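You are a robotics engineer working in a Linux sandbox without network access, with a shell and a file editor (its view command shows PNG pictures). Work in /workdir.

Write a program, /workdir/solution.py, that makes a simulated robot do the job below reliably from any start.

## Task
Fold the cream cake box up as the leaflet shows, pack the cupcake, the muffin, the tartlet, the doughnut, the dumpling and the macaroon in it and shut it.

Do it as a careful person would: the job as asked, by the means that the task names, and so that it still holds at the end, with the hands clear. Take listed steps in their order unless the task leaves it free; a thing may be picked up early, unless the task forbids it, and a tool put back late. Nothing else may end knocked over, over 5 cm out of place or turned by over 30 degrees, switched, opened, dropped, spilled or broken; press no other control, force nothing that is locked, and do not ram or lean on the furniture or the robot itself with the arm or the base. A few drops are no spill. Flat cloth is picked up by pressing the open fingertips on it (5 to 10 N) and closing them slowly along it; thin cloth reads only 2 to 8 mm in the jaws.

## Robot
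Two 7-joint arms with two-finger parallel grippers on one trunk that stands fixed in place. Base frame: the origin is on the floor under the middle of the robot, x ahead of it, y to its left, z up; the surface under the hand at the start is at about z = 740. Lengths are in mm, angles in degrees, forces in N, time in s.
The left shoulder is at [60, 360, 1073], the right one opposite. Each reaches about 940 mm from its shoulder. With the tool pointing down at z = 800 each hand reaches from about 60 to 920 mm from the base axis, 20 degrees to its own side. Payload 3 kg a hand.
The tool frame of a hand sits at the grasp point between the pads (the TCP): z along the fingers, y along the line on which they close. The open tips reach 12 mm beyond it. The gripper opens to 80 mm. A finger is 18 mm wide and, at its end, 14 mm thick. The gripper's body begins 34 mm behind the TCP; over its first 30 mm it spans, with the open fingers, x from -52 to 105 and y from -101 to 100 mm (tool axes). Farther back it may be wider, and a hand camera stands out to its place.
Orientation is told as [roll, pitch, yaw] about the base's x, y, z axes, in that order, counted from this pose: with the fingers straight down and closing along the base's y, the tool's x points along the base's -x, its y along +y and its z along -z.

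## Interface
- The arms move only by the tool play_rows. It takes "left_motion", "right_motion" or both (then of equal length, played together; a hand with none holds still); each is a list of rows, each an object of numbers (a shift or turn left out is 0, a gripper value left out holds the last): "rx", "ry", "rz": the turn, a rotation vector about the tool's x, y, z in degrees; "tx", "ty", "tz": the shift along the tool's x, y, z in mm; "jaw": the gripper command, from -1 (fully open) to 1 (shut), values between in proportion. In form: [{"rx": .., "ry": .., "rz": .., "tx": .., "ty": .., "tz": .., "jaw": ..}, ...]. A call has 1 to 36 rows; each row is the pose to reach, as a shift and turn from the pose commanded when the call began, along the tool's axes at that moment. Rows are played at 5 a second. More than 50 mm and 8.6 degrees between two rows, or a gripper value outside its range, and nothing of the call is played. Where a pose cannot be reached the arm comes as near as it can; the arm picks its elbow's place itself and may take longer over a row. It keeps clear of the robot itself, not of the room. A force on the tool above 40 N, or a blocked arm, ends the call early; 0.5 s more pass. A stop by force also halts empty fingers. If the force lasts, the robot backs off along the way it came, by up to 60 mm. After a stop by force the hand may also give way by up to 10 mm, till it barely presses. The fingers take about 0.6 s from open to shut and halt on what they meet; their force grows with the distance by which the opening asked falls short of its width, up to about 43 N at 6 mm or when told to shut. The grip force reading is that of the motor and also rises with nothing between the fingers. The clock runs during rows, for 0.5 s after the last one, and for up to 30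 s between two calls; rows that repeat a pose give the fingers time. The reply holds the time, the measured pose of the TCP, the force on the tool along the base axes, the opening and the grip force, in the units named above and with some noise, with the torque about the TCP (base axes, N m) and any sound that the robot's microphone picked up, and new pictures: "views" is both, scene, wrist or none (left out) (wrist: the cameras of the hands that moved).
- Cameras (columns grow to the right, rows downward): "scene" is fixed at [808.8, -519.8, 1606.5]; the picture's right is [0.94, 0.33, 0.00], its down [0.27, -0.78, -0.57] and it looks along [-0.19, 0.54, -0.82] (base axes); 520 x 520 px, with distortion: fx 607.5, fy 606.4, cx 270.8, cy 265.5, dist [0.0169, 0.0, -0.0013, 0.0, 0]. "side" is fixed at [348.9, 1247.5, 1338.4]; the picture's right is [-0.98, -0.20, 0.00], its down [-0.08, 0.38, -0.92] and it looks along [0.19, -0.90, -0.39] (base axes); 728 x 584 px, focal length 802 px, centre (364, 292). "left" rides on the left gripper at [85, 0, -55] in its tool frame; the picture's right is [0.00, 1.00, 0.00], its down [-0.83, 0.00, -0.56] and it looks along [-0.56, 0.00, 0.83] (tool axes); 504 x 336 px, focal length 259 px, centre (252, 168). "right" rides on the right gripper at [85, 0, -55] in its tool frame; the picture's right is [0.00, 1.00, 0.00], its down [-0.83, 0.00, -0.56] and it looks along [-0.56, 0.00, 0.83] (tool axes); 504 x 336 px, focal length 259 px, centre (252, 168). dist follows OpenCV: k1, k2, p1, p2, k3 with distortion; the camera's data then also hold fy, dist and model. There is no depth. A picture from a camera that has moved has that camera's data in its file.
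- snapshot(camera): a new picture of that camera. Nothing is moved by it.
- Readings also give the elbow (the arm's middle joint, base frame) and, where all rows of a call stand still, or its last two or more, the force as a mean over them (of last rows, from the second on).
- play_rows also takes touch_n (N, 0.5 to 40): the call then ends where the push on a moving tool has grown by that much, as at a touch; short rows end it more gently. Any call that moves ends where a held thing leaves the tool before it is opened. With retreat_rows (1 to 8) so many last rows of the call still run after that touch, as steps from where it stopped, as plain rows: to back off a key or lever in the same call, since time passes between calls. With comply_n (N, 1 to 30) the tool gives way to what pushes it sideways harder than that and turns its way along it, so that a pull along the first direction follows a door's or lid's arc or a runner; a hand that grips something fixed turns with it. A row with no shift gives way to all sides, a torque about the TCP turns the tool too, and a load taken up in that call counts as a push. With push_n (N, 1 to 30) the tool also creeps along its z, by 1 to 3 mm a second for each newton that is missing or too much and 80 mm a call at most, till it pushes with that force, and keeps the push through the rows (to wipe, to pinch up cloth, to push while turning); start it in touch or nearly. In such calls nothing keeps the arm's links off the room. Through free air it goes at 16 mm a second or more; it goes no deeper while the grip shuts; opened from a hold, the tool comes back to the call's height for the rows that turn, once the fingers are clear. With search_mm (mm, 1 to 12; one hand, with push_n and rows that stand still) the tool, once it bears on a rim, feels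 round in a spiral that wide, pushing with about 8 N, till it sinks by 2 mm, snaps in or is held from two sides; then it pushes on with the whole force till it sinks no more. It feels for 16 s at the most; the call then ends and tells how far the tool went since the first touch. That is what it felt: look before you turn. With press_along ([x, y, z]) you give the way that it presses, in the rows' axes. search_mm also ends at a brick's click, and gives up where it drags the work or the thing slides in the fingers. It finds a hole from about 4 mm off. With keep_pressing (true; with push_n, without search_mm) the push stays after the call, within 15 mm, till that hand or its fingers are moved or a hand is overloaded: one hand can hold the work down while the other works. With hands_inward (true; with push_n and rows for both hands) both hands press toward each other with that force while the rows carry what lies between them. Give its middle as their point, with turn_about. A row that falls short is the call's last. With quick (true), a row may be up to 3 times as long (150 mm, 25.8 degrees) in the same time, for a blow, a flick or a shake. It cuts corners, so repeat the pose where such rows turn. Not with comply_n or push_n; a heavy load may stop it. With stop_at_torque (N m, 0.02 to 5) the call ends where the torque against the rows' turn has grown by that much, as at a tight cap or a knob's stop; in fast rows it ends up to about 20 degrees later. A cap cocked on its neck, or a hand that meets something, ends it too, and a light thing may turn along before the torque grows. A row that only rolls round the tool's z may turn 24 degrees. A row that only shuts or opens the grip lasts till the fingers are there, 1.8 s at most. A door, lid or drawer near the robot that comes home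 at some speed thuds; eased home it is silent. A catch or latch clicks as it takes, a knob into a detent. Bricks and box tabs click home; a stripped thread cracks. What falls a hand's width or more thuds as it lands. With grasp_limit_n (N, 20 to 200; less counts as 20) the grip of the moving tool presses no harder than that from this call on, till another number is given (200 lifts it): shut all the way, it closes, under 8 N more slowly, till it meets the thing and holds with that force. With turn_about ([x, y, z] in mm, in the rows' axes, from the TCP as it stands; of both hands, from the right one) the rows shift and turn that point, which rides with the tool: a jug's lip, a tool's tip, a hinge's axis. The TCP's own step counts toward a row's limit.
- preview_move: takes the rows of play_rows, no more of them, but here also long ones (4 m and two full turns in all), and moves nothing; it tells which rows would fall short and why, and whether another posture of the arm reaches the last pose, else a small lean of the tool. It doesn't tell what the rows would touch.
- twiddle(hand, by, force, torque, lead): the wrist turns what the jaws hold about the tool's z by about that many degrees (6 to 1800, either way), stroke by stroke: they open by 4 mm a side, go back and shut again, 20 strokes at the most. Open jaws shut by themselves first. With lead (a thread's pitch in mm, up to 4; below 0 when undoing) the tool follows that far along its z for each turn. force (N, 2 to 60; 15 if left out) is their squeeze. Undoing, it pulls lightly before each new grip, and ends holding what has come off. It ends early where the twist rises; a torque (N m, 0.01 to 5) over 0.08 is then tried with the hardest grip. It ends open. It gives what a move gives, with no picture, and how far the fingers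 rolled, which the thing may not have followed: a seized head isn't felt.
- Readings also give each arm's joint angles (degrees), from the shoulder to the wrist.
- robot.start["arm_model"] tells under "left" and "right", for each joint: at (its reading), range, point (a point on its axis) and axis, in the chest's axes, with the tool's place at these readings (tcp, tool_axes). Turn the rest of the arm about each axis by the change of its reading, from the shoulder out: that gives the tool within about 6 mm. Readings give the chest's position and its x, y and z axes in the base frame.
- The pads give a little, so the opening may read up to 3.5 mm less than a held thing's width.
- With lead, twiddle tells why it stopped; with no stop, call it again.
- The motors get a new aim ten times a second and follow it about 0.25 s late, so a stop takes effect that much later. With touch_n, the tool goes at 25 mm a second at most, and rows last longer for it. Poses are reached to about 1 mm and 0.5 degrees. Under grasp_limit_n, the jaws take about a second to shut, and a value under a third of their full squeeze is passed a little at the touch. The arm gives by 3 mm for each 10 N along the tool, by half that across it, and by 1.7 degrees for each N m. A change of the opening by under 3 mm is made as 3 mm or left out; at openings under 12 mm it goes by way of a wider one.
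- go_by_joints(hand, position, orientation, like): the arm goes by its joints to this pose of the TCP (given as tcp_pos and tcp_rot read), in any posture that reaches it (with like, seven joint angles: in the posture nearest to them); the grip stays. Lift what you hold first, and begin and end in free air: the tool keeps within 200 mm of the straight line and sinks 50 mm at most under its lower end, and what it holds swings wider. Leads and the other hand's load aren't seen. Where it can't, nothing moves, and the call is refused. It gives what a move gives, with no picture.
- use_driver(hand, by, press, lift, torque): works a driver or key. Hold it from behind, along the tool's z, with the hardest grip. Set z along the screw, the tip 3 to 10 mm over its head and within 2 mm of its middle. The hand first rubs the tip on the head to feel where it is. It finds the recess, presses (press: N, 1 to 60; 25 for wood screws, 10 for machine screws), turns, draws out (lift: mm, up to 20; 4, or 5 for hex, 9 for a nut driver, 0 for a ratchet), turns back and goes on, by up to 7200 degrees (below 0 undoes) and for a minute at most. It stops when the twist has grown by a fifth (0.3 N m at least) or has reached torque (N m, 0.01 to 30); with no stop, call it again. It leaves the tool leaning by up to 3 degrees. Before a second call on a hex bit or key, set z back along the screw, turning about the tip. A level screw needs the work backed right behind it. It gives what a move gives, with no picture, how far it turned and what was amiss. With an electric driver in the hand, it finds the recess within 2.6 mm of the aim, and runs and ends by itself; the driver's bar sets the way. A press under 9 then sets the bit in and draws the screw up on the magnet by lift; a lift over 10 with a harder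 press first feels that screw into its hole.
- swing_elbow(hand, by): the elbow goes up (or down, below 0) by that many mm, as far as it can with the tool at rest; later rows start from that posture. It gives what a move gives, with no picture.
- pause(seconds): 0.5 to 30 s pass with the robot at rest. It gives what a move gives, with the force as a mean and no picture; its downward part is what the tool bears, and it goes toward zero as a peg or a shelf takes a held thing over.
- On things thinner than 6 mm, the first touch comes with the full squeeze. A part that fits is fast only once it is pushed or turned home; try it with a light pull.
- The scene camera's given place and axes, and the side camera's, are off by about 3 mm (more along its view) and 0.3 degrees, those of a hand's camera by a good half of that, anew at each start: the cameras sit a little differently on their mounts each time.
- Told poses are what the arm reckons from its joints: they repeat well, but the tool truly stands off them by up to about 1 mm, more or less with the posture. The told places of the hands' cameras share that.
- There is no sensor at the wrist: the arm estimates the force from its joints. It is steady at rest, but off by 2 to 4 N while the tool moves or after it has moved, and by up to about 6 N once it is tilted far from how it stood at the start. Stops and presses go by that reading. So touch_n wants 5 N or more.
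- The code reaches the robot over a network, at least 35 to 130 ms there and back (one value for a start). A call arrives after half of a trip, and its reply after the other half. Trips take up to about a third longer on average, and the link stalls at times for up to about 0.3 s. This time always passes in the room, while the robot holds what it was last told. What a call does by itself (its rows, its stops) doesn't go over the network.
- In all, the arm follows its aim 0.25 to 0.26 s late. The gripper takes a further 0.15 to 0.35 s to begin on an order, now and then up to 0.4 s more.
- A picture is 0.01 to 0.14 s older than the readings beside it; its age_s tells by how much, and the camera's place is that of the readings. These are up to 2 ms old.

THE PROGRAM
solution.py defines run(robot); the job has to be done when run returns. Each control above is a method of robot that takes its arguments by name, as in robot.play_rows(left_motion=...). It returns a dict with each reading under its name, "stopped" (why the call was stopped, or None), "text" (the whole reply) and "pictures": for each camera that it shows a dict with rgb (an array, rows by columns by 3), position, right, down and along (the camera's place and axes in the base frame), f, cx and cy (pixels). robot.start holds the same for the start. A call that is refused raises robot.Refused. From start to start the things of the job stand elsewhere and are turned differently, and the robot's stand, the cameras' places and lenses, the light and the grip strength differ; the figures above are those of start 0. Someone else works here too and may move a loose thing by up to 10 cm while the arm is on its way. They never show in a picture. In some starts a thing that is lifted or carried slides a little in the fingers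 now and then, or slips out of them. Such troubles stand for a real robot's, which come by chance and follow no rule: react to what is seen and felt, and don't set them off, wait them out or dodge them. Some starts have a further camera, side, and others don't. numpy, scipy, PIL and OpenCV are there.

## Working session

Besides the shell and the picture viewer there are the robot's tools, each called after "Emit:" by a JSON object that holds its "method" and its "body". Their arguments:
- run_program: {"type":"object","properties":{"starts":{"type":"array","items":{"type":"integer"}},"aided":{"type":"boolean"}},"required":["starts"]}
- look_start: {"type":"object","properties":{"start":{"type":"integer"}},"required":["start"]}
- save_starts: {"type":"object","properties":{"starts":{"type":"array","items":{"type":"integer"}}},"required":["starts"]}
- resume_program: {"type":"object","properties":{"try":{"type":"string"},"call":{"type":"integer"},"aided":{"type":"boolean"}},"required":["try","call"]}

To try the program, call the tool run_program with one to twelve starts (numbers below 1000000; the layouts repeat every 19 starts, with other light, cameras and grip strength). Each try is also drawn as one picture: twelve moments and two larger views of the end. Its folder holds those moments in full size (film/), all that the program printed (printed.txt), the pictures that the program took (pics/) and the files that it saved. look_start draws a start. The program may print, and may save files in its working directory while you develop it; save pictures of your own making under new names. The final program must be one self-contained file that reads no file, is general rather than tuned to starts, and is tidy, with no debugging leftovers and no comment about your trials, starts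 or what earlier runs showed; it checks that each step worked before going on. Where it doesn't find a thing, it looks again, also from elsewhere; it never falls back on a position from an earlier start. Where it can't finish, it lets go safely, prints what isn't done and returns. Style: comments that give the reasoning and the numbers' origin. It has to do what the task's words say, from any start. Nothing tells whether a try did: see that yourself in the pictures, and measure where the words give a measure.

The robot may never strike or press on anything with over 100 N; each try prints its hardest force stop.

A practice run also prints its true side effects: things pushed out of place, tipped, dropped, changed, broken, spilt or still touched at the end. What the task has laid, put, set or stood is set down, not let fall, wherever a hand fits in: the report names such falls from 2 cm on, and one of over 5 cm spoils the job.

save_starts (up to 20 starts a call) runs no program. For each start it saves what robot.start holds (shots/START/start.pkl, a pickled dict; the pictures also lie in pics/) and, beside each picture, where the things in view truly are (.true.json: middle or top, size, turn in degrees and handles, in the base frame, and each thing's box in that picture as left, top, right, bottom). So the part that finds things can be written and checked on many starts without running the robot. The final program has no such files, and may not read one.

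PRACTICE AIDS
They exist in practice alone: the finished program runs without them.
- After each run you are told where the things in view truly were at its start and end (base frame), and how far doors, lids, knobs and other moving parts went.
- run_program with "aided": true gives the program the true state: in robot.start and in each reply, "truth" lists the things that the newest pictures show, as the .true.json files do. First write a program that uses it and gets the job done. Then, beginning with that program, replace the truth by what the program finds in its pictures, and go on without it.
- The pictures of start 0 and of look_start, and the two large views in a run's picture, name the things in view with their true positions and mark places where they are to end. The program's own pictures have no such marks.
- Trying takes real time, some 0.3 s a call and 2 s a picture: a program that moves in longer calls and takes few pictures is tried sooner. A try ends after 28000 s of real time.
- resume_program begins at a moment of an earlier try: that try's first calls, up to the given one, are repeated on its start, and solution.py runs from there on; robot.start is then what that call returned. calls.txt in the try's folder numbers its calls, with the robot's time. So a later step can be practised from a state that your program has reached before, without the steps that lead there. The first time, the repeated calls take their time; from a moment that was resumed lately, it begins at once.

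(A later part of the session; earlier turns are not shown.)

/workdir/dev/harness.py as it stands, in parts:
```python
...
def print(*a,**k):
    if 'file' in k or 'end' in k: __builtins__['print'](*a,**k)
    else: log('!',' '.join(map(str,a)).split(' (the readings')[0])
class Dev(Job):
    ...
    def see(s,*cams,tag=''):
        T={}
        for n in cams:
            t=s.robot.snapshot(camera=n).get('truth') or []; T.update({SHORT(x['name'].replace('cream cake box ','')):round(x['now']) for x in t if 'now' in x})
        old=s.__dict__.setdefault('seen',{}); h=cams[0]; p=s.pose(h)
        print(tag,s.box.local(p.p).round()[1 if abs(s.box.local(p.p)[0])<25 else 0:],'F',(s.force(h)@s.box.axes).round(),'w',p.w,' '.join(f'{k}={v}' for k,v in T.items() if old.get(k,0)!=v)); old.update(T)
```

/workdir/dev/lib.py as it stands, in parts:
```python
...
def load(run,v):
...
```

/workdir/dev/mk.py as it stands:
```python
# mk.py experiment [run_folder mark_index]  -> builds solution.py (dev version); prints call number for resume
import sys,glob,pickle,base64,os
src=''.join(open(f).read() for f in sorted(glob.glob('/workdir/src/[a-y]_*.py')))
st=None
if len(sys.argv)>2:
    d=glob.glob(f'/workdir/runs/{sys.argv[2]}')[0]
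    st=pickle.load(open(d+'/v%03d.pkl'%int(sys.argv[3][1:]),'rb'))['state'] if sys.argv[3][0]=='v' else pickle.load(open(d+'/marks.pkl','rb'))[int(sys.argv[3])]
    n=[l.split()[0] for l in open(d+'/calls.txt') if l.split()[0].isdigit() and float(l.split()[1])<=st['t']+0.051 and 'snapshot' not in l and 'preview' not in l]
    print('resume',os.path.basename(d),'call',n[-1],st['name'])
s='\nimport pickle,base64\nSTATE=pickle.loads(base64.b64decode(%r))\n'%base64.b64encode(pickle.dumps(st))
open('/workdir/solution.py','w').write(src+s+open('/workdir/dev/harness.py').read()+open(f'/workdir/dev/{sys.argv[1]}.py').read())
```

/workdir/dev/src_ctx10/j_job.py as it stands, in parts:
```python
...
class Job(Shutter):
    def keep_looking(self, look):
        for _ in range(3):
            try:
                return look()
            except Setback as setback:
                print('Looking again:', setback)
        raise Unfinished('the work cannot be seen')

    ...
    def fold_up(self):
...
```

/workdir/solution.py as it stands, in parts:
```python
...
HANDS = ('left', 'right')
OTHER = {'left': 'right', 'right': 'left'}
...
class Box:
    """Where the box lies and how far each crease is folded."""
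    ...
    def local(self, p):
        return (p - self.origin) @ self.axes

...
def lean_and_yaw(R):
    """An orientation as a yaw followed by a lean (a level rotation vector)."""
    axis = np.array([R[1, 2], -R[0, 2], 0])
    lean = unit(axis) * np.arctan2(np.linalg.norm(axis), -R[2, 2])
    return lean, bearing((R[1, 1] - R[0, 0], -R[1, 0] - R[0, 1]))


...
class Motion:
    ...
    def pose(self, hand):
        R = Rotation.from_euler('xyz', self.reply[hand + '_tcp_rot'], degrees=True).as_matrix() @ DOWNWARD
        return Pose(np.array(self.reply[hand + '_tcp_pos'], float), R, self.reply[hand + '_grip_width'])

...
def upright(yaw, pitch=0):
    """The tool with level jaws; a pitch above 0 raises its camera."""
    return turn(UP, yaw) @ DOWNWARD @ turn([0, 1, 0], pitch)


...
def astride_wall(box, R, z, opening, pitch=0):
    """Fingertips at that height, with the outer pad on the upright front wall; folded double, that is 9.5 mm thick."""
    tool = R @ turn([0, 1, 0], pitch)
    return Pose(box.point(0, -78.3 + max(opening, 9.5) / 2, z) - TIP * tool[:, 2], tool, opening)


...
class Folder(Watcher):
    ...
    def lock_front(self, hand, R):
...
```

View /workdir/runs/125_start103/film.png

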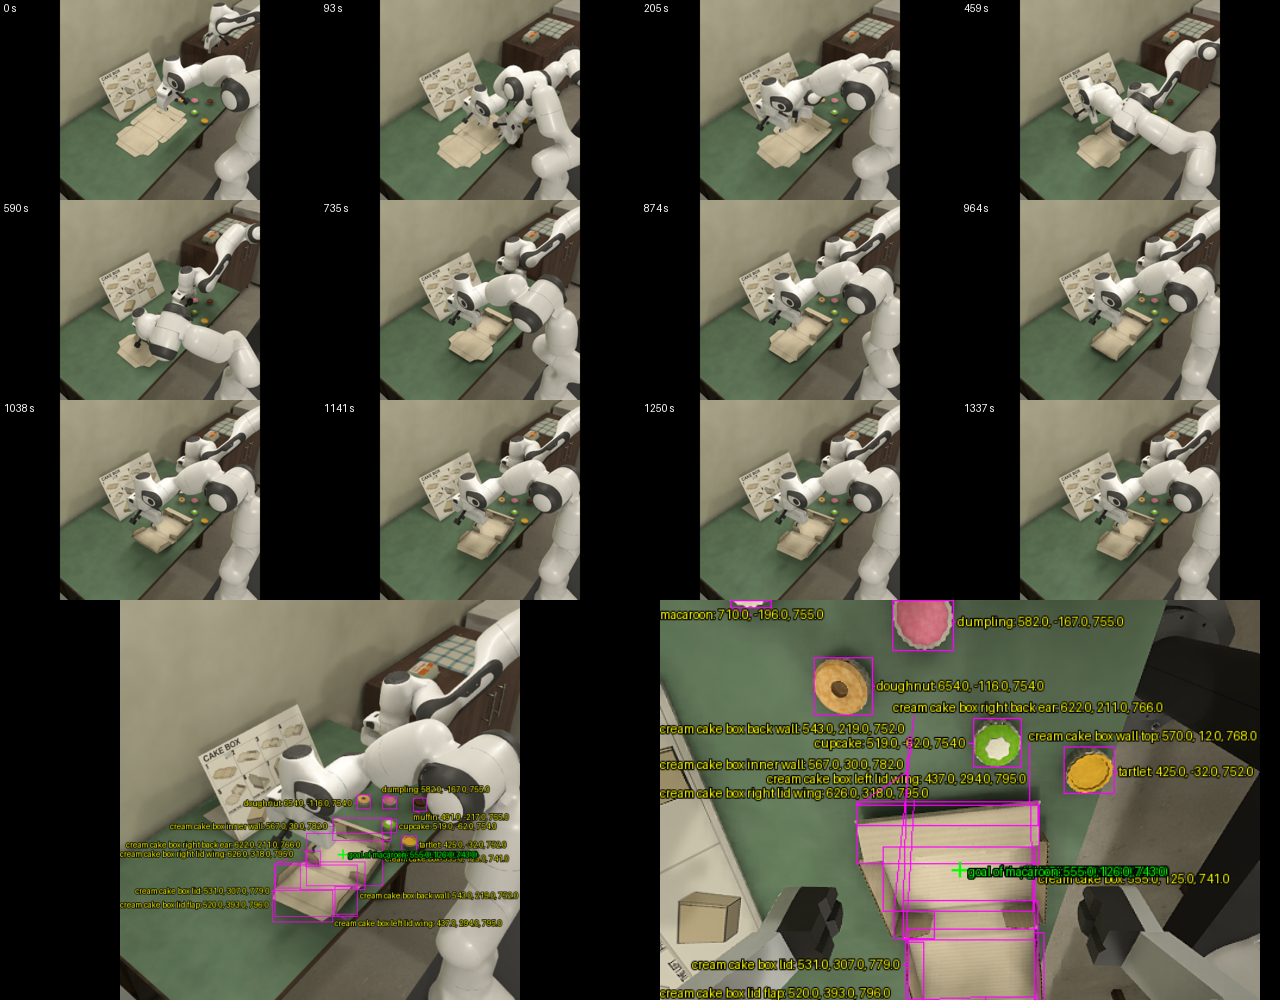

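```bash
cd /workdir && cat > dev/y8.py <<'E'
class Enough(Exception): pass
def run(robot):
    class D(Dev):
        def fold_on_lid(s,*a): raise Enough
    d=D(robot)
    try:
        if not STATE: d.keep_looking(d.survey)
        d.fold_up()
    except Unfinished as e: print('UNFINISHED',e)
    except Enough: pass
E
python3 dev/mk.py y8; cat src/d_sight.py src/h_pack.py
```

```text
# ---------------------------------------------------------------------------- seeing
# Everything is found by its silhouette against the green table. A shape is a list of convex
# parts, each given by its corners; a placing is x, y and yaw.
PASTRIES = 6
CUP = 23.0             # radius of the pastries' paper cups at their rim
CUP_HEIGHT = 22.0
# How far a camera may sit from where it is said to: mm and degrees, in its own axes.
MOUNT_SPREAD = {True: [1.7, 1.7, 2.5, 0.17, 0.17, 0.17], False: [3, 3, 6, 0.3, 0.3, 0.3]}


def circle(radius, z, count=24):
    c, s = cos_sin(np.arange(count) * 360 / count)
    return np.c_[radius * c, radius * s, np.full(count, z)]


def placed(points, x, y, yaw=0.0):
    return points @ turn(UP, yaw).T + [x, y, TABLE]


def grid(*axes):
    return np.stack(np.meshgrid(*axes, indexing='ij'), -1).reshape(-1, len(axes)).astype(float)


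def board(rise, across):
    """Points on the leaflet, which leans back from the middle of its foot."""
    rise, across = grid(rise, across).T
    return np.c_[rise * 153, across * 212.5, rise * 265]


def box_shape(box):
    parts = [(name, panel.outline) for name, panel in PANELS.items()] + [('inner wall', tab) for tab in TABS]
    return [box.place(name, np.vstack([outline, outline]), np.repeat([0, CARD], len(outline))) for name, outline in parts]


def pastry_shape(x, y):
    return [placed(np.vstack([circle(17.5, 0), circle(CUP, CUP_HEIGHT), circle(12, 27)]), x, y)]


class View:
    """A picture with its camera, and which of its pixels show the table."""

    def __init__(self, name, picture, mount):
        self.name, self.picture, self.mount = name, picture, mount
        self.axes = np.array([picture[k] for k in ('right', 'down', 'along')], float)
        self.rgb = cv2.GaussianBlur(np.asarray(picture['rgb'], np.float32), (0, 0), 0.7) + 2
        red, green, blue = np.moveaxis(self.rgb, 2, 0)
        # Each camera has its own colour cast, so the table's tint is taken from the picture. On the
        # log scale of green over red, white things lie 0.25 below it and the table's shadows 0.08.
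        tint, warmth = np.log(green / red), np.log(green / blue)
        likely = (tint + warmth > 0.36) & (tint > 0.05) & (green > 25)
        usual = [np.median(x[likely]) if likely.mean() > 0.02 else 0.2 for x in (tint, warmth)]
        table = (tint > usual[0] - 0.12) & (abs(warmth - usual[1]) < 0.35) & (green > 18)
        self.table = cv2.medianBlur(table.astype(np.uint8), 3).astype(np.float32)
        # About 0 on card in any light, and linear in a blend of colours, so blur doesn't shift its steps.
        self.greenness = green - np.exp(usual[0] - 0.28) * red

    def project(self, points, mount=None):
        """Pixels of points in the base frame; those behind the lens get NaN."""
        mount = self.mount if mount is None else mount
        d = ((points - self.picture['position']) @ self.axes.T - mount[:3]) @ turn(mount[3:], np.linalg.norm(mount[3:]))
        depth = np.where(d[..., 2] > 15, d[..., 2], np.nan)
        x, y = d[..., 0] / depth, d[..., 1] / depth
        if self.picture.get('dist') is not None:
            k1, k2, p1, p2, k3 = self.picture['dist']
            r = np.minimum(x * x + y * y, 1)
            grow = 1 + r * (k1 + r * (k2 + r * k3)) + 2 * (p1 * y + p2 * x)
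            x, y = x * grow + p2 * r, y * grow + p1 * r
        f = self.picture['f']
        return np.stack([f * x + self.picture['cx'], (self.picture.get('fy') or f) * y + self.picture['cy']], -1) - 0.5

    def read(self, image, pixels, outside=np.nan):
        rows, columns = np.nan_to_num([pixels[..., 1], pixels[..., 0]], nan=-9)
        return ndimage.map_coordinates(image, [rows, columns], order=1, cval=outside)

    def silhouette(self, shape, pixels):
        """Points round a shape, as mixes of two corners each and as pixels, and a step outward from each
        of them. That step is a pixel, or 0.75 mm for what is close to the lens."""
        cover, edges = np.zeros(self.table.shape, np.float32), [np.zeros((0, 2), int)]
        for part in np.split(np.arange(len(pixels)), np.cumsum([len(part) for part in shape])[:-1]):
            if np.isfinite(pixels[part]).all():
                hull = part[cv2.convexHull(pixels[part].astype(np.float32), returnPoints=False).ravel()]
                cv2.fillConvexPoly(cover, np.round(8 * pixels[hull]).astype(np.int32), 1, shift=3)
                edges.append(np.c_[hull, np.roll(hull, -1)])
        edges = np.vstack(edges)
        along = pixels[edges[:, 1]] - pixels[edges[:, 0]]
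        lengths = np.linalg.norm(along, axis=1)
        ends = np.cumsum(lengths)
        way = np.arange(1, lengths.sum(), 3.0)
        i = np.searchsorted(ends, way)
        mix = np.zeros((len(i), len(pixels)))
        share = (ends[i] - way) / lengths[i]
        mix[np.arange(len(i))[:, None], edges[i]] = np.c_[share, 1 - share]
        distance = np.linalg.norm(mix @ np.vstack(shape) - self.picture['position'], axis=1)
        outward = along[i, ::-1] * [1, -1] * (np.maximum(1, 0.75 * self.picture['f'] / distance) / lengths[i])[:, None]
        points = mix @ np.nan_to_num(pixels)
        free = self.read(cover, points + 2.5 * outward) < 0.1
        return mix[free], points[free], outward[free]

    def edges(self, points, outward, reach):
        """How far from each point a thing gives way to the table; NaN if it doesn't within that reach."""
        steps = np.arange(-reach - 2, reach + 2.1, 0.5)
        table = self.read(self.table, points[:, None] + steps[:, None] * outward[:, None])
        found = (table[:, :-8] < 0.3) & (table[:, 3:-5] < 0.5) & (table[:, 4:-4] >= 0.5) & (table[:, 8:] > 0.7)
        nearest = steps[4:-4][np.argmin(np.where(found, abs(steps[4:-4]), 99), axis=1)]
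        steps = nearest[:, None] + np.arange(-2.5, 2, 0.5)
        slope = np.diff(self.read(self.greenness, points[:, None] + steps[..., None] * outward[:, None]))
        weight = np.maximum(slope, 0.01) ** 2
        return np.where(found.any(1), (weight * (steps[:, 1:] - 0.25)).sum(1) / weight.sum(1), np.nan)

    def verdict(self, shape, reach=2):
        """At how many points of a shape's silhouette there is an edge, and at how many there is bare table."""
        _, points, outward = self.silhouette(shape, self.project(np.vstack(shape)))
        near = np.nan_to_num(1 - (self.edges(points, outward, reach) / (reach + 1)) ** 2)
        return np.array([near.sum(), (self.read(self.table, points - reach * outward) > 0.5).sum()])


def agreement(views, shape, reach=2):
    return sum(view.verdict(shape, reach) for view in views) @ [1, -1]


def borne_out(views, shape, reach=4):
    edges, bare = sum(view.verdict(shape, reach) for view in views)
    return bare <= 0.15 * edges


def fit(views, shape_of, start, spread, reaches=(10, 7, 4, 3, 3), mounts=False):
    """Adjusts the numbers that make a shape, each known to about `spread`, till its silhouette lies on the
    pictures' edges. With `mounts` the cameras' seats are adjusted too."""
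    cameras = {view.name: view.mount for view in views} if mounts else {}
    count = len(start)
    spread = np.concatenate([spread] + [MOUNT_SPREAD[name in HANDS] for name in cameras])
    x = np.concatenate([start, *cameras.values()])
    start = np.r_[start, np.zeros(6 * len(cameras))]
    shape = shape_of(x[:count])

    def pixels_of(x):
        corners, seats = np.vstack(shape_of(x[:count])), dict(zip(cameras, x[count:].reshape(-1, 6)))
        return np.array([view.project(corners, seats.get(view.name)) for view in views])

    for reach in reaches:
        pixels = pixels_of(x)
        slopes = np.nan_to_num(np.stack([pixels_of(x + 0.01 * step) - pixels for step in np.eye(len(x))], -1) / 0.01)
        A, b = [np.diag(1 / spread)], [(start - x) / spread]
        for view, corners, slope in zip(views, pixels, slopes):
            mix, points, outward = view.silhouette(shape, corners)
            off = view.edges(points, outward, reach)
            # Neighbouring points err alike, so each counts little; far ones may be some other thing's edge.
            weight = np.nan_to_num(0.7 / np.sqrt(1 + (3 * off / reach) ** 2))
            A.append(np.einsum('nk,nkp,n->np', outward, np.tensordot(mix, slope, 1), weight / (outward ** 2).sum(1)))
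            b.append(np.nan_to_num(off) * weight)
        x = x + np.linalg.lstsq(np.vstack(A), np.concatenate(b), rcond=None)[0]
    for mount, seat in zip(cameras.values(), x[count:].reshape(-1, 6)):
        mount[:] = seat
    return x[:count]


def search(views, inside, outside, around, span, strictness=1):
    """The placing near `around` that puts the inside points off the table's green and the outside ones on it."""
    points = np.vstack([inside, outside])
    sign = np.r_[np.full(len(inside), -strictness / len(inside)), np.full(len(outside), 1 / len(outside))]
    step = np.array([20.0, 20.0, 8.0])
    for _ in range(3):
        xs, ys, yaws = (middle + s * np.arange(-np.ceil(w / s), np.ceil(w / s) + 1) for middle, w, s in zip(around, span, step))
        shifts = grid(xs, ys, [0])[:, None]
        scores = sum(np.array([view.read(soft, view.project(placed(points, 0, 0, yaw) + shifts), 0) @ sign for yaw in yaws])
                     for view in views for soft in [cv2.GaussianBlur(view.table, (0, 0), step[0] / 5)])
        k, i = np.unravel_index(np.argmax(scores), scores.shape)
        around, span, step = np.r_[shifts[i, 0, :2], yaws[k]], 1.5 * step, step / 2.5
    return around


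def search_box(views, box, span):
    home = Box(0, 0, 0, box.angles)
    inside, outside, footprint = [], [], []
    for name, panel in PANELS.items():
        rim = along_outline(panel.outline, 40)
        outward = np.sign(rim - panel.outline.mean(0))
        inside.append(home.place(name, rim - 5 * outward))
        outside.append(home.place(name, rim + 9 * outward))
        footprint.append(home.place(name, panel.outline)[:, :2].astype(np.float32))
    outside = [p for p in np.vstack(outside) if all(cv2.pointPolygonTest(f, tuple(p[:2]), True) < -4 for f in footprint)]
    placing = search(views, np.vstack(inside) - home.origin, outside - home.origin, [*box.origin[:2], box.yaw], span)
    return Box(*placing, box.angles)


def fit_box(views, box, creases=(), **options):
    def box_of(x):
        return Box(*x[:3], {**box.angles, **dict(zip(creases, x[3:]))})

    start = np.r_[box.origin[:2], box.yaw, [box.angles[name] for name in creases]]
    return box_of(fit(views, lambda x: box_shape(box_of(x)), start, np.r_[6, 6, 3, [10] * len(creases)], **options))


def ear_angle(views, box, name):
    """A folded ear has card behind it, but its cut edge shows as a thin dark line."""
    outline = PANELS[name].outline
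    rim = along_outline(outline, 3)
    rim = rim[(abs(rim[:, 0]) > abs(outline[:, 0]).min() + 4) & (abs(rim[:, 1]) > abs(outline[:, 1]).min() + 12)]
    angles = np.arange(24, 106, 1.5)       # outside this range lie the edges of its neighbours
    points = np.array([box.bent({name: angle}).place(name, rim) for angle in angles])
    score = 0
    for view in views:
        light = np.log(view.rgb[..., 1])
        lines = cv2.morphologyEx(light, cv2.MORPH_BLACKHAT, np.ones((5, 5), np.uint8))
        score = score + np.minimum(view.read(lines, view.project(points), 0), 0.15).mean(1)
    score = ndimage.gaussian_filter1d(score, 1.5)
    # If the silhouette says that the ear is still open, only a clear line overrules it: stray ones reach 0.03.
    return angles[np.argmax(score)] if box.angles[name] >= 25 or score.max() - np.median(score) > 0.04 else box.angles[name]


def find_leaflet(views, box):
    face = board(np.linspace(0.04, 0.96, 5), np.linspace(-0.95, 0.95, 9))
    around = np.vstack([grid([-10], np.linspace(-200, 200, 12), [0]), grid([0, 30, 60], [-222, 222], [0])])
    placing = search(views, face, around, [*box.origin[:2] + [250, 0], 0], (200, 400, 48), 4)
    return fit(views, lambda x: [placed(board([0, 1], [-1, 1]), *x)], placing, [10, 10, 4])


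def plan_view(view, z):
    """Where a picture shows table, drawn as a plan at that height, on the points of PLAN."""
    return view.read(view.table, view.project(PLAN + UP * (TABLE + z)), 0)


PLAN_STEP = 4
PLAN = grid(np.arange(150, 1150, PLAN_STEP), np.arange(-700, 900, PLAN_STEP), [0]).reshape(250, 400, 3)


def find_table(views):
    """The outline of the table top, as far as it is seen."""
    seen = np.max([ndimage.binary_opening(plan_view(view, 0) > 0.5, iterations=4) for view in views], 0)
    labels = ndimage.label(ndimage.binary_dilation(seen, iterations=8))[0] * seen
    top = PLAN[labels == 1 + np.argmax(np.bincount(labels.ravel(), minlength=2)[1:])]
    return cv2.convexHull(top[:, :2].astype(np.float32))[:, 0]


def find_pastries(views, taken, known):
    """Round things of a cup's size with table all round them, the surest first, away from the points `taken`
    by other things. Those `known` from before needn't be in sight."""
    radius = np.hypot(*(np.mgrid[-8:9, -8:9] * PLAN_STEP))
    disc, ring = (mask / mask.sum() for mask in (radius <= CUP - 5, (radius >= CUP + 3) & (radius <= CUP + 9)))
    votes = []
    for view in views:
        # A camera that sees bare table there speaks against it; one whose sight is barred says nothing.
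        table = plan_view(view, CUP_HEIGHT)
        votes.append(np.maximum(cv2.filter2D(table, -1, ring) - 0.25, 0) - 3 * cv2.filter2D(table, -1, disc))
    votes += [0.55 * np.exp(-(np.linalg.norm(PLAN[..., :2] - p, axis=2) / 10) ** 2) for p in known]
    score, found = np.sum(votes, 0), []
    while score.max() > 0.4 and len(found) < PASTRIES:
        p = PLAN[np.unravel_index(np.argmax(score), score.shape)]
        if np.linalg.norm((taken - p)[:, :2], axis=1).min() > CUP - 5:
            found.append(p[:2])
        score[np.linalg.norm(PLAN - p, axis=2) < 1.7 * CUP] = 0
    return found


def find_boxed(views, box, share=0.45):
    """The pastries in the box: on a plan of it, the edges of colour run round in a circle at a cup's rim."""
    plan = grid(np.arange(-110, 111), np.arange(-90, 91), [CARD + CUP_HEIGHT]).reshape(221, 181, 3) @ box.axes.T + box.origin
    spokes = grid(np.arange(-24, 25), np.arange(-24, 25)).reshape(49, 49, 2) @ [1, 1j]
    ring, scores = (abs(abs(spokes) - 21) < 2) * np.exp(-2j * np.angle(spokes)), []
    for view in views:
        colour = np.log([view.read(channel, view.project(plan)) for channel in np.moveaxis(view.rgb, 2, 0)])
        along_u, along_v = np.nan_to_num(np.gradient(ndimage.gaussian_filter(colour, (0, 1, 1)), axis=(1, 2)))
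        run = ((along_u + 1j * along_v) ** 2).sum(0)       # squared, a step up and a step down count alike
        scores.append(signal.fftconvolve(run / (abs(run) + 0.001), ring / abs(ring).sum(), 'same').real)
    score, found = (np.mean(scores, 0) + np.max(scores, 0)) / 2, []
    while score.max() > share:             # creases and shadows make up less than a third of a circle
        found.append(plan[np.unravel_index(np.argmax(score), score.shape)][:2])
        score[np.linalg.norm(plan[..., :2] - found[-1], axis=2) < 1.7 * CUP] = 0
    return found[:PASTRIES]


def bare_share(views, points):
    """The largest share of these points through which one camera sees the table."""
    return max(view.read(view.table, view.project(points), 0).mean() for view in views)

# ---------------------------------------------------------------------------- packing
# Two rows of three with 7 mm between the cups, so that slanting jaws find room in the gaps. The
# back row comes first, so that nothing is carried over what is packed.
SLOTS = [(u, v) for v in (31, -22) for u in (0, 53, -53)]
GRIP_HEIGHT = 21       # of the TCP over a cup's foot: the pads then meet its rim
# The pads touch a cup at 44.6 mm. A firm pastry then resists with 3 N a mm, a soft one with 0.5,
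# and 7 N dents them. So the jaws are asked for less, try by try, till a light force is felt.
SQUEEZES = (43.7, 42.4)
LIGHT_GRIP = 1.2


def apart(pastries, pose):
    """All but the pastry between the jaws."""
    return [p for p in pastries if np.linalg.norm(p - pose.p[:2]) > CUP]


class Packer(Folder):
    def grips(self, spot, floor, opening, others):
        """Ways for a hand to come down round a cup that stands at this spot and height."""
        things = np.vstack([self.leaflet, self.standing(spacing=4)] + [pastry_shape(*p)[0] for p in others])
        options = []
        for yaw, pitch in product(range(0, 360, 15), (0, 14, 35)):
            pose = Pose(np.r_[spot[:2], TABLE + floor + GRIP_HEIGHT], upright(self.box.yaw + yaw, pitch), opening)
            gap = min(hand_gap(shifted(pose, z * UP), things) for z in (0, 15, 30, 55))
            if gap > 0.5:
                options += [Option(hand, [hovering(pose), pose], pitch / 10 + 8 / (gap + 1), pitch) for hand in HANDS]
        return self.in_reach(options)[0]

    def free_slots(self, others):
        slots = [self.box.point(*slot)[:2] for slot in SLOTS]
        return [slot for slot in slots if all(np.linalg.norm(slot - p) > 2 * CUP for p in others)]

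    def errands(self):
        """Yields what could be moved next and where to, the best first. Each place is a spot and its height."""
        middle, everything = self.box.origin[:2], self.loose + self.boxed
        slots = self.free_slots([])
        astray = [(p, CARD) for p in self.boxed if np.linalg.norm(slots - p, axis=1).min() > 12]
        sources = astray + [(p, 0) for p in sorted(self.loose, key=lambda p: np.linalg.norm(p - middle))]
        for source in sources:
            for slot in self.free_slots([p for p in everything if p is not source[0]]):
                yield source, (slot, CARD)
        # The hand has to lean to reach far, but can't lean in the box. It then sets the pastry down half way.
        taken = np.vstack([self.box.rim()[:, :2], self.leaflet[:, :2], *everything])
        for source, spot in product(sources, (self.box.point(u, v)[:2] for v in (-170, -240) for u in (0, -80, 80))):
            if np.linalg.norm(taken - spot, axis=1).min() > 75 and cv2.pointPolygonTest(self.table, tuple(spot), True) > 50:
                yield source, (spot, 0)

    def go_for_pastry(self):
        """Takes a hand high over the next pastry. Returns that hand and its poses for taking and for setting down."""
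        for (spot, floor), goal in self.errands():
            others = [p for p in self.loose + self.boxed if p is not spot]
            ways = [(take.cost + put.cost + abs(arm.yaw(take.poses[0]) - arm.yaw(put.poses[0])) / 60, take, put)
                    for take, put in product(self.grips(spot, floor, 52 if floor else 58, others), self.grips(*goal, 50, others))
                    if (take.hand, take.how) == (put.hand, put.how) for arm in [self.arms[take.hand]]]
            for _, take, put in sorted(ways, key=lambda way: way[0])[:4]:
                hand, other = take.hand, OTHER[take.hand]
                legs = self.legs({other: self.home(other, self.aim[other]), hand: shifted(take.poses[0], 60 * UP)})
                if legs and self.rehearse(legs + [(hand, take.poses + put.poses)]):
                    self.follow(legs)
                    return hand, take.poses[1], put.poses[1]
        raise Setback('no pastry can be taken')

    def centre_on(self, hand, pose):
        """The pose, moved to where the hand's own camera sees the pastry."""
        self.wait(0.5)
        views = self.views('scene', hand)
        floor = pose.p[2] - TABLE - GRIP_HEIGHT
        if floor < 1:
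            spot = min(self.pastries_in(views), key=lambda p: np.linalg.norm(p - pose.p[:2]), default=pose.p[:2])
            spot = fit(views[1:], lambda p: pastry_shape(*p), spot, [6, 6])
            if np.linalg.norm(spot - pose.p[:2]) > 14 or not borne_out(views[1:], pastry_shape(*spot)):
                self.loose = apart(self.loose, pose)
                raise Setback('the pastry has been moved')
            pose = pose._replace(p=np.r_[spot, pose.p[2]])
            self.loose = apart(self.loose, pose) + [spot]
        if self.strike_off(views):
            raise Setback('another pastry has been moved')
        self.avoid(apart(self.loose + self.boxed, pose))
        return pose

    def grip_lightly(self, hand, pose):
        for opening in SQUEEZES:
            # The last step is as short as can be, since a fast touch makes the jaws bite.
            self.move(hand, [pose._replace(w=opening + k * JAW_STEP) for k in (2, 1, 0) for _ in range(4)])
            forces = []
            for _ in range(3):
                self.wait(0.5)
                forces.append(self.reply[hand + '_grip_force'])
            if min(forces) > LIGHT_GRIP:        # a bite passes within a second, and holds nothing
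                break

    def carry(self, hand, goal):
        """Keeps a pastry just higher than the others wherever the walls allow, in case it slips."""
        def lowered(pose):
            low = at_height(pose, TABLE + GRIP_HEIGHT + 38)
            return low if hand_gap(low, walls) > 45 else pose

        walls, start = np.vstack([self.standing(), self.leaflet]), self.aim[hand]
        way = self.route(hand, hovering(start), hovering(goal)._replace(w=start.w), self.aim[OTHER[hand]], 6)
        if way is None:
            raise Setback('there is no way to carry the pastry')
        self.move(hand, [shifted(start, 4 * UP), lowered(hovering(start))], 8)
        if bare_share(self.views(hand), self.pose(hand).p + circle(10, 0)) > 0.6:
            raise Dropped('the pastry is not in the fingers')
        self.move(hand, [lowered(pose) for pose in self.rows(hand, way, 16, hovering(start))] + way[-1:], 20)

    def set_down(self, hand, pose):
        pose = pose._replace(w=self.aim[hand].w)
        with suppress(Setback):             # what counts is where the hand gets to
            self.move(hand, [hovering(pose), shifted(pose, 8 * UP), shifted(pose, 3 * UP), pose], 9)
        if np.linalg.norm(self.pose(hand).p - pose.p) > 8:
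            raise Setback('the pastry cannot be set down there')
        self.move(hand, [shifted(pose, z * UP)._replace(w=50) for z in (0, 0, 0, 0, 6, 14, 24, 36, 50)])

    def pack_one(self):
        hand, take, put = self.go_for_pastry()
        take = self.centre_on(hand, take)
        self.move(hand, [hovering(take)], 20)
        take = self.centre_on(hand, take)
        self.move(hand, [hovering(take), take], 10)
        self.loose = apart(self.loose, take)
        self.grip_lightly(hand, take)
        try:
            self.carry(hand, put)
            slot = self.box.local(put.p)
            views = self.confirm(hand, OTHER[hand])
            put = put._replace(p=self.box.point(*slot))
            if any(np.linalg.norm(p - put.p[:2]) < 1.8 * CUP for p in find_boxed(views[1:2], self.box, 0.55)):
                raise Setback('the place in the box is taken')
            self.set_down(hand, put)
        except Dropped:
            raise
        except Setback:
            # The jaws open for a fresh look, so the pastry first goes back to where it stood.
            with suppress(Setback):
                self.move(hand, [hovering(self.aim[hand])], 10)
            self.set_down(hand, take)
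            raise
```

Emit:
{"method": "run_program", "body": {"starts": [103,105], "aided": true}}

```text
start 103: the program ran to its end; ended at 742 s after 408 calls; force stops 0; side effects: none; picture: runs/126_start103/film.png
truly, at the start (base frame, mm): cream cake box middle [662.0, 133.0, 741.0], turned -3.0 degrees; cupcake middle [519.0, -62.0, 754.0], turned -92.0 degrees; cream cake box inside top [663.0, 135.0, 743.0], turned -3.0 degrees; muffin middle [491.0, -217.0, 755.0], turned 9.0 degrees; tartlet middle [425.0, -32.0, 752.0], turned 10.0 degrees; doughnut middle [654.0, -116.0, 754.0], turned -1.0 degrees; dumpling middle [582.0, -167.0, 755.0], turned -97.0 degrees; macaroon middle [710.0, -196.0, 755.0], turned 151.0 degrees; cream cake box left back ear middle [547.0, 236.0, 741.0], turned to 0.0 degrees (shut 90.0, open 0.0); cream cake box left side middle [542.0, 139.0, 741.0], turned to 0.0 degrees (shut 90.0, open 0.0); cream cake box left lid wing middle [560.0, 332.0, 741.0], turned to 0.0 degrees (shut 90.0, open 0.0); cream cake box back wall middle [667.0, 232.0, 741.0], turned to -0.0 degrees (shut 90.0, open 0.0); cream cake box left front ear middle [538.0, 39.0, 741.0], turned to -0.0 degrees (shut 90.0, open 0.0); cream cake box lid middle [671.0, 325.0, 741.0], turned to 0.0 degrees (shut 90.0, open 0.0); cream cake box front wall middle [658.0, 35.0, 741.0], turned to -0.0 degrees (shut 90.0, open 0.0); cream cake box wall top middle [657.0, 10.0, 741.0], turned to -0.0 degrees (shut 90.0, open 0.0)
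truly, at the end (base frame, mm): cream cake box middle [570.0, 144.0, 741.0], turned -3.0 degrees; cupcake middle [519.0, -62.0, 754.0], turned -92.0 degrees; cream cake box inside top [570.0, 145.0, 743.0], turned -3.0 degrees; muffin middle [491.0, -217.0, 755.0], turned 9.0 degrees; tartlet middle [425.0, -32.0, 752.0], turned 10.0 degrees; doughnut middle [654.0, -116.0, 754.0], turned -1.0 degrees; dumpling middle [582.0, -167.0, 755.0], turned -97.0 degrees; macaroon middle [710.0, -196.0, 755.0], turned 151.0 degrees; cream cake box wall top middle [566.0, 70.0, 785.0], turned to 85.6 degrees (shut 90.0, open 0.0); cream cake box lid middle [579.0, 335.0, 741.0], turned to 0.0 degrees (shut 90.0, open 0.0); cream cake box lid flap middle [583.0, 423.0, 742.0], turned to 0.0 degrees (shut 90.0, open 0.0); cream cake box front wall middle [566.0, 67.0, 763.0], turned to 89.3 degrees (shut 90.0, open 0.0); cream cake box inner wall middle [566.0, 74.0, 764.0], turned to 93.5 degrees (shut 90.0, open 0.0); cream cake box left lid wing middle [468.0, 343.0, 742.0], turned to 0.3 degrees (shut 90.0, open 0.0); cream cake box left front ear middle [495.0, 74.0, 763.0], turned to 89.5 degrees (shut 90.0, open 0.0); cream cake box right front ear middle [638.0, 67.0, 763.0], turned to 89.5 degrees (shut 90.0, open 0.0)
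truly, parts that move: cream cake box left back ear turns from 90 (shut) to 0 (open) degrees: 0 at the start, -44.3 to 142.1 on the way, 81.3 at the end; cream cake box left side turns from 90 (shut) to 0 (open) degrees: 0 at the start, -0.1 to 152.4 on the way, 90.3 at the end; cream cake box left lid wing turns from 90 (shut) to 0 (open) degrees: 0 at the start, 0 to 0.4 on the way, 0.3 at the end; cream cake box back wall turns from 90 (shut) to 0 (open) degrees: -0 at the start, -0.1 to 1.1 on the way, -0 at the end; cream cake box left front ear turns from 90 (shut) to 0 (open) degrees: -0 at the start, -43.8 to 128.2 on the way, 89.5 at the end; cream cake box lid turns from 90 (shut) to 0 (open) degrees: 0 at the start, -0.2 to 0.1 on the way, 0 at the end; cream cake box front wall turns from 90 (shut) to 0 (open) degrees: -0 at the start, -0.1 to 90.6 on the way, 89.3 at the end; cream cake box wall top turns from 90 (shut) to 0 (open) degrees: -0 at the start, -0 to 98.2 on the way, 85.6 at the end

start 105: the program ran to its end; ended at 780 s after 497 calls; force stops 0; side effects: none; picture: runs/126_start105/film.png
truly, at the start (base frame, mm): cream cake box middle [636.0, 63.0, 741.0], turned -12.0 degrees; cupcake middle [492.0, -151.0, 754.0], turned -154.0 degrees; cream cake box inside top [637.0, 65.0, 743.0], turned -12.0 degrees; muffin middle [591.0, -186.0, 755.0], turned -128.0 degrees; tartlet middle [471.0, -275.0, 752.0], turned 101.0 degrees; doughnut middle [559.0, -358.0, 754.0], turned 46.0 degrees; dumpling middle [818.0, -194.0, 755.0], turned 92.0 degrees; macaroon middle [716.0, -247.0, 755.0], turned -104.0 degrees; cream cake box left side middle [518.0, 89.0, 741.0], turned to 0.0 degrees (shut 90.0, open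 0.0); cream cake box left front ear middle [497.0, -9.0, 741.0], turned to -0.0 degrees (shut 90.0, open 0.0); cream cake box left back ear middle [539.0, 184.0, 741.0], turned to 0.0 degrees (shut 90.0, open 0.0); cream cake box front wall middle [615.0, -33.0, 741.0], turned to -0.0 degrees (shut 90.0, open 0.0); cream cake box wall top middle [610.0, -57.0, 741.0], turned to -0.0 degrees (shut 90.0, open 0.0); cream cake box inner wall middle [605.0, -81.0, 741.0], turned to 0.0 degrees (shut 90.0, open 0.0); cream cake box back wall middle [657.0, 159.0, 741.0], turned to -0.0 degrees (shut 90.0, open 0.0); cream cake box left lid wing middle [569.0, 276.0, 741.0], turned to 0.0 degrees (shut 90.0, open 0.0)
truly, at the end (base frame, mm): cream cake box middle [613.0, 90.0, 742.0], turned -11.0 degrees; cupcake middle [492.0, -151.0, 754.0], turned -154.0 degrees; cream cake box inside top [613.0, 92.0, 743.0], turned -11.0 degrees; muffin middle [591.0, -186.0, 755.0], turned -128.0 degrees; tartlet middle [471.0, -275.0, 752.0], turned 101.0 degrees; doughnut middle [559.0, -358.0, 754.0], turned 46.0 degrees; dumpling middle [818.0, -194.0, 755.0], turned 92.0 degrees; macaroon middle [716.0, -247.0, 755.0], turned -104.0 degrees; cream cake box wall top middle [599.0, 18.0, 785.0], turned to 87.3 degrees (shut 90.0, open 0.0); cream cake box lid middle [649.0, 278.0, 742.0], turned to -0.0 degrees (shut 90.0, open 0.0); cream cake box lid flap middle [666.0, 365.0, 742.0], turned to 0.0 degrees (shut 90.0, open 0.0); cream cake box left lid wing middle [541.0, 302.0, 742.0], turned to 0.4 degrees (shut 90.0, open 0.0); cream cake box right front ear middle [669.0, 4.0, 763.0], turned to 89.5 degrees (shut 90.0, open 0.0); cream cake box front wall middle [598.0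, 15.0, 763.0], turned to 89.3 degrees (shut 90.0, open 0.0); cream cake box inner wall middle [599.0, 22.0, 764.0], turned to 91.8 degrees (shut 90.0, open 0.0); cream cake box left back ear middle [554.0, 180.0, 763.0], turned to 80.7 degrees (shut 90.0, open 0.0)
truly, parts that move: cream cake box left side turns from 90 (shut) to 0 (open) degrees: 0 at the start, 0 to 151.3 on the way, 90.1 at the end; cream cake box left front ear turns from 90 (shut) to 0 (open) degrees: -0 at the start, -47.5 to 130 on the way, 89.5 at the end; cream cake box left back ear turns from 90 (shut) to 0 (open) degrees: 0 at the start, -47.5 to 141.2 on the way, 80.7 at the end; cream cake box front wall turns from 90 (shut) to 0 (open) degrees: -0 at the start, -0.1 to 90.6 on the way, 89.3 at the end; cream cake box wall top turns from 90 (shut) to 0 (open) degrees: -0 at the start, -0.6 to 98.6 on the way, 87.3 at the end; cream cake box inner wall turns from 90 (shut) to 0 (open) degrees: 0 at the start, -1.4 to 109.5 on the way, 91.8 at the end; cream cake box back wall turns from 90 (shut) to 0 (open) degrees: -0 at the start, -0.1 to 0.7 on the way, -0 at the end; cream cake box left lid wing turns from 90 (shut) to 0 (open) degrees: 0 at the start, 0 to 0.4 on the way, 0.4 at the end
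```

```bash
cd /workdir && for r in 125_start103 125_start105; do echo $r; awk '$2>560 && $2<800 {printf "%s:%s:%s ", $1,$2,substr($4,1,4)}' runs/$r/calls.txt | sed 's/play/P/g; s/snap/S/g; s/prev/V/g; s/paus/W/g' | tr ' ' '\n' | grep -v ':V' | paste -sd' '; done; tail -34 runs/126_start103/log.txt | cut -c1-130
```

```text
125_start103
315:560.5:P 316:561.8:P 317:563.6:P 319:567.7:P 320:571.9:P 321:573.0:W 322:573.2:S 323:573.4:S 324:573.5:S 327:580.7:P 328:584.9:P 330:588.4:P 331:589.4:P 332:589.5:S 333:589.7:S 334:591.2:P 335:595.3:P 336:597.1:P 337:598.1:P 338:599.8:P 339:601.0:P 340:602.3:P 341:603.5:P 342:604.8:P 343:606.6:P 344:607.8:P 345:609.0:P 346:610.3:P 347:611.6:P 348:614.4:P 349:617.2:P 350:619.3:P 351:622.1:P 352:624.5:P 353:628.2:P 354:630.0:P 356:633.7:P 357:637.7:P 358:638.9:W 359:639.0:S 360:639.2:S 361:639.3:S 363:644.8:P 365:648.6:P 366:648.8:S 367:649.0:S 369:652.1:P 370:656.0:P 371:657.2:W 372:657.3:S 373:657.4:S 374:657.6:S 376:664.5:P 378:668.3:P 379:668.4:S 380:668.5:S 381:676.5:P 382:678.7:P 384:683.0:P 385:687.5:P 386:688.6:W 387:688.7:S 388:688.9:S 389:689.0:S 392:698.4:P 393:701.8:P 395:705.1:P 396:706.2:P 397:706.3:S 398:706.5:S 399:709.6:P 400:717.5:P 401:718.9:P 402:721.0:P 403:722.6:P 405:730.1:P 406:733.7:P 407:734.9:W 408:735.0:S 409:735.2:S 410:735.4:S 413:742.7:P 414:745.5:P 416:748.9:P 417:750.4:P 418:750.5:S 419:750.6:S 420:754.0:P 421:755.4:P 422:756.7:P 423:758.3:P 424:759.1:P 425:761.1:P 426:765.0:P 427:768.7:W 428:770.5:P 429:771.5:P 430:773.4:P 432:777.2:P 433:781.9:P 434:783.1:W 435:783.2:S 436:783.4:S 437:783.5:S 440:789.0:P 441:791.9:P 443:795.2:P 444:796.7:P 445:796.9:S 446:797.0:S
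125_start105
370:564.5:P 371:567.6:P 373:570.9:P 374:572.0:P 375:572.1:S 376:572.1:S 377:575.2:P 378:576.8:P 379:578.1:P 380:581.3:P 381:584.8:W 382:586.6:P 383:587.7:P 384:589.5:P 386:593.4:P 387:597.1:P 388:598.2:W 389:598.2:S 390:598.3:S 391:598.4:S 395:609.3:P 397:613.0:P 398:613.0:S 399:613.1:S 400:621.1:P 401:624.8:P 403:628.9:P 404:633.2:P 405:634.2:W 406:634.3:S 407:634.4:S 408:634.5:S 411:641.0:P 412:644.4:P 414:647.6:P 415:648.7:P 416:648.8:S 417:648.9:S 418:650.7:P 420:654.2:P 421:658.1:P 422:659.2:W 423:659.3:S 424:659.3:S 425:659.4:S 427:663.7:P 428:667.7:P 429:668.7:W 430:668.8:S 431:668.9:S 432:668.9:S 435:677.1:P 436:681.6:P 438:684.8:P 439:686.2:P 440:686.2:S 441:686.4:S 442:687.9:P 443:691.8:P 444:693.4:P 445:694.3:P 446:696.1:P 447:697.2:P 448:698.9:P 449:700.0:P 450:701.2:P 451:702.3:P 452:703.5:P 453:704.6:P 454:705.8:P 455:707.0:P 456:709.1:P 457:711.9:P 458:713.6:P 459:716.4:P 460:718.8:P 461:722.3:P 462:724.1:P 464:727.7:P 465:732.2:P 466:733.3:W 467:733.4:S 468:733.5:S 469:733.5:S 472:742.9:P 473:746.1:P 475:749.3:P 476:750.4:P 477:750.5:S 478:750.5:S 479:753.6:P 480:761.3:P 481:762.7:P 482:765.3:P 483:766.9:P 485:773.7:P 486:777.1:P 487:778.1:W 488:778.2:S 489:778.3:S 490:778.3:S 493:785.1:P 494:787.9:P 496:791.0:P 497:792.4:P 498:792.5:S 499:792.5:S 500:795.0:P 501:796.3:P 502:797.7:P 503:799.2:P
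  l 634.4 [-0.2 99.7 28.3] e [-0.2 -0.5 -0.5] F [ 1.4  1.  -0.3] w 0.0 34.1 | oF [-2.2  0.1 -0.7]
  l 641.3 [ -0.7 100.2  17.1] e [1.6 0.  7. ] F [ 0.6  1.7 19.2] w 0.0 33.8 | oF [-0.2  1.2  0.4]
  l 642.3 [ -0.7 100.2  17. ] e [2.5 0.  9.7] F [ 0.9  0.4 23.7] w 0.0 34.3 | oF [-0.2  1.2  0.3]
 confirm v29 [0. 0.] 0.0  ANG ERR {'WT': (2, 17.6), 'FW': (17, 10.1)}
  PAIR ('right', 180, 0) [   0. -198.   74.] hold ('left', -90, -17) (0, 105) 2.5 s cpu
  r 644.1 [  -0.6 -197.3   35.9] e [-0.6  0.7  0.1] F [-0.4  2.2  1.6] w 27.6 0.0 | oF [ 0.5  0.2 23.9]
  r 648.2 [ -0.  -65.   61.7] e [-0.   1.7  2.7] F [-0.3  0.6  5.8] w 28.0 0.1 | oF [ 1.3  0.1 23.6]
  r 649.8 [ -0.1 -68.5  56.7] e [-0.1  2.2  3.7] F [0.  1.5 7.2] w 40.9 0.2 | oF [ 1.   0.5 23.4]
  r 650.9 [ -0.  -68.3  54. ] e [-0.   2.4  4. ] F [-1.   1.6  6.8] w 40.9 0.5 | oF [ 1.2  0.4 23.3]
  r 652.1 [ -0.1 -67.4  52.6] e [-0.1  1.7  5.6] F [-3.1 -1.5 10.1] w 37.8 0.1 | oF [ 1.3  0.6 22.9]
  l 653.8 [-1.  99.8 23.9] e [-0.2 -0.4 -1.1] F [ 1.7 -0.2 -0.4] w 0.0 34.4 | oF [-3.4 -1.5  9.6]
  r 655.0 [  1.2 -65.8  50.1] e [1.2 1.7 6.1] F [-0.9 -0.8 11.9] w 33.9 0.1 | oF [ 1.8 -0.2 -0.4]
  r 656.2 [  1.  -64.1  44.8] e [1.  1.8 3.8] F [-1.2 -1.4  7.7] w 30.8 0.3 | oF [ 1.9 -0.3 -0.4]
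  r 657.5 [  1.1 -63.1  44.4] e [1.1 1.2 6.4] F [-2.6 -4.8 14.4] w 29.4 7.7 | oF [ 1.9 -0.3 -0.2]
  r 658.8 [  1.1 -62.3  44.1] e [ 1.1  2.  10.7] F [-5.8 -5.9 21.9] w 29.4 6.9 | oF [ 1.9 -0.3 -0.4]
  r 660.0 [  0.5 -62.5  32.9] e [0.5 1.8 4.1] F [ 0.7 -0.4  8.2] w 28.3 2.6 | oF [1.6 0.  0. ]
  r 661.3 [  1.3 -62.4  27.6] e [1.3 1.9 3.4] F [-1.6 -0.9  7.9] w 28.3 2.8 | oF [ 1.5 -0.1  0. ]
  r 662.5 [  0.9 -62.7  22.8] e [0.9 1.6 3.2] F [-0.7 -0.5  6.1] w 28.3 2.6 | oF [ 1.5 -0.   0. ]
  r 663.8 [  0.9 -63.7  16.6] e [0.9 0.6 1.6] F [0.7 0.1 4.5] w 28.7 3.5 | oF [ 1.5 -0.1 -0.1]
  r 666.0 [  0.1 -71.4  19.6] e [0.1 0.4 0.6] F [0.5 0.4 2.5] w 15.7 18.9 | oF [ 1.4 -0.1  0.1]
  r 668.9 [  0.3 -72.5  19.3] e [0.3 1.1 0.3] F [-0.2  0.5  1.2] w 9.4 18.0 | oF [ 0.9 -0.2 -0.2]
  r 670.7 [  0.4 -72.5  16.5] e [0.4 1.1 5.5] F [-3.4 -2.8 13.4] w 9.4 18.4 | oF [ 1.2 -0.2 -0.1]
  r 673.6 [ -0.3 -65.8  20.2] e [-0.3  0.5  0.2] F [-1.   0.2 -0.9] w 24.1 0.0 | oF [1.  0.  0.1]
  TXT ['heard: click, click']
  r 679.6 [ -1.8 -73.1  58.1] e [ 1.   3.6 12.6] F [-1.6 -0.4 23.8] w 0.0 31.6 | oF [ 0.9  0.1 -0.2]
14 fold_front  t690 v30: FW=90 WT=85 IW=95 LS=89 LFE=90 RS=89 RFE=90 real 862
== 15 slide 
! Setback: the box has been moved
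15 slide  t709 v32:  real 879
== 16 slide 
 confirm v33 [0. 0.] 0.0 
  l 730.9 [-37.5 -29.4  29. ] e [-0.8  0.5 -0.8] F [ 2.2 -1.6 -1.4] w 69.6 0.1 | oF [-1.3  1.4 -0.3]
16 slide  t742 v34:  moved [-24. -42.   4.] real 914
== 17 fold_on_lid LLW
```

```bash
cd /workdir && cat > dev/y9.py <<'E'
def run(robot):
    import json
    robot.start['arm_model']=ARM
    d=Dev(robot)
    hand=min(HANDS,key=lambda h:d.pose(h).p[1]); p=d.pose(hand)
    t={}
    for c in ('scene',hand):
        t.update({x['name']:x for x in robot.snapshot(camera=c)['truth']})
    b=t['cream cake box']; true=Box(*b['centre'][:2],b['yaw'])
    yaw=lean_and_yaw(p.R)[1]; byaw=b['yaw']+((yaw-b['yaw']+90)%180-90)
    d.box=Box(*b['centre'][:2],byaw); R=upright(yaw)
    a=astride_wall(d.box,R,3,28); d.aim[hand]=a
    o=OTHER[hand]; d.aim[o]=d.aim[o]._replace(w=0)
    print('yaw diff',round(byaw-b['yaw'],1),'pos',true.local(p.p),'nominal',true.local(a.p))
    mv=d.move
    def move(*a,**k):
        mv(*a,**k); d.see(hand,'scene',o,tag=f"g{d.reply[hand+'_grip_force']} c{d.clicks}")
    d.see(hand,'scene',o); d.move=move
    d.lock_front(hand,R)
E
cat > dev/mk9.sh <<'E'
#!/bin/bash
# mk9.sh experiment run-with-marks : dev build without STATE but with ARM
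cd /workdir; python3 dev/mk.py $1; python3 - <<P
import pickle
open('solution.py','a').write('\nARM=%r\n'%pickle.load(open('runs/$2/marks.pkl','rb'))[0]['arm_model'])
P
E
chmod +x dev/mk9.sh; dev/mk9.sh y9 126_start103; tail -c 300 solution.py
```

```text
-0.1033, -0.0039, 0.9946], [-0.0378, 0.9993, 0.0], [0.8829, 0.0334, -0.4684], [-0.0375, 0.9993, 0.0005], [0.0, 0.0005, -1.0]], 'slides': [False, False, False, False, False, False, False], 'tcp': [574.9, -340.5, 8.9], 'tool_axes': [[-1.0, -0.0001, 0.0], [-0.0001, 1.0, 0.0005], [0.0, 0.0005, -1.0]]}}
```

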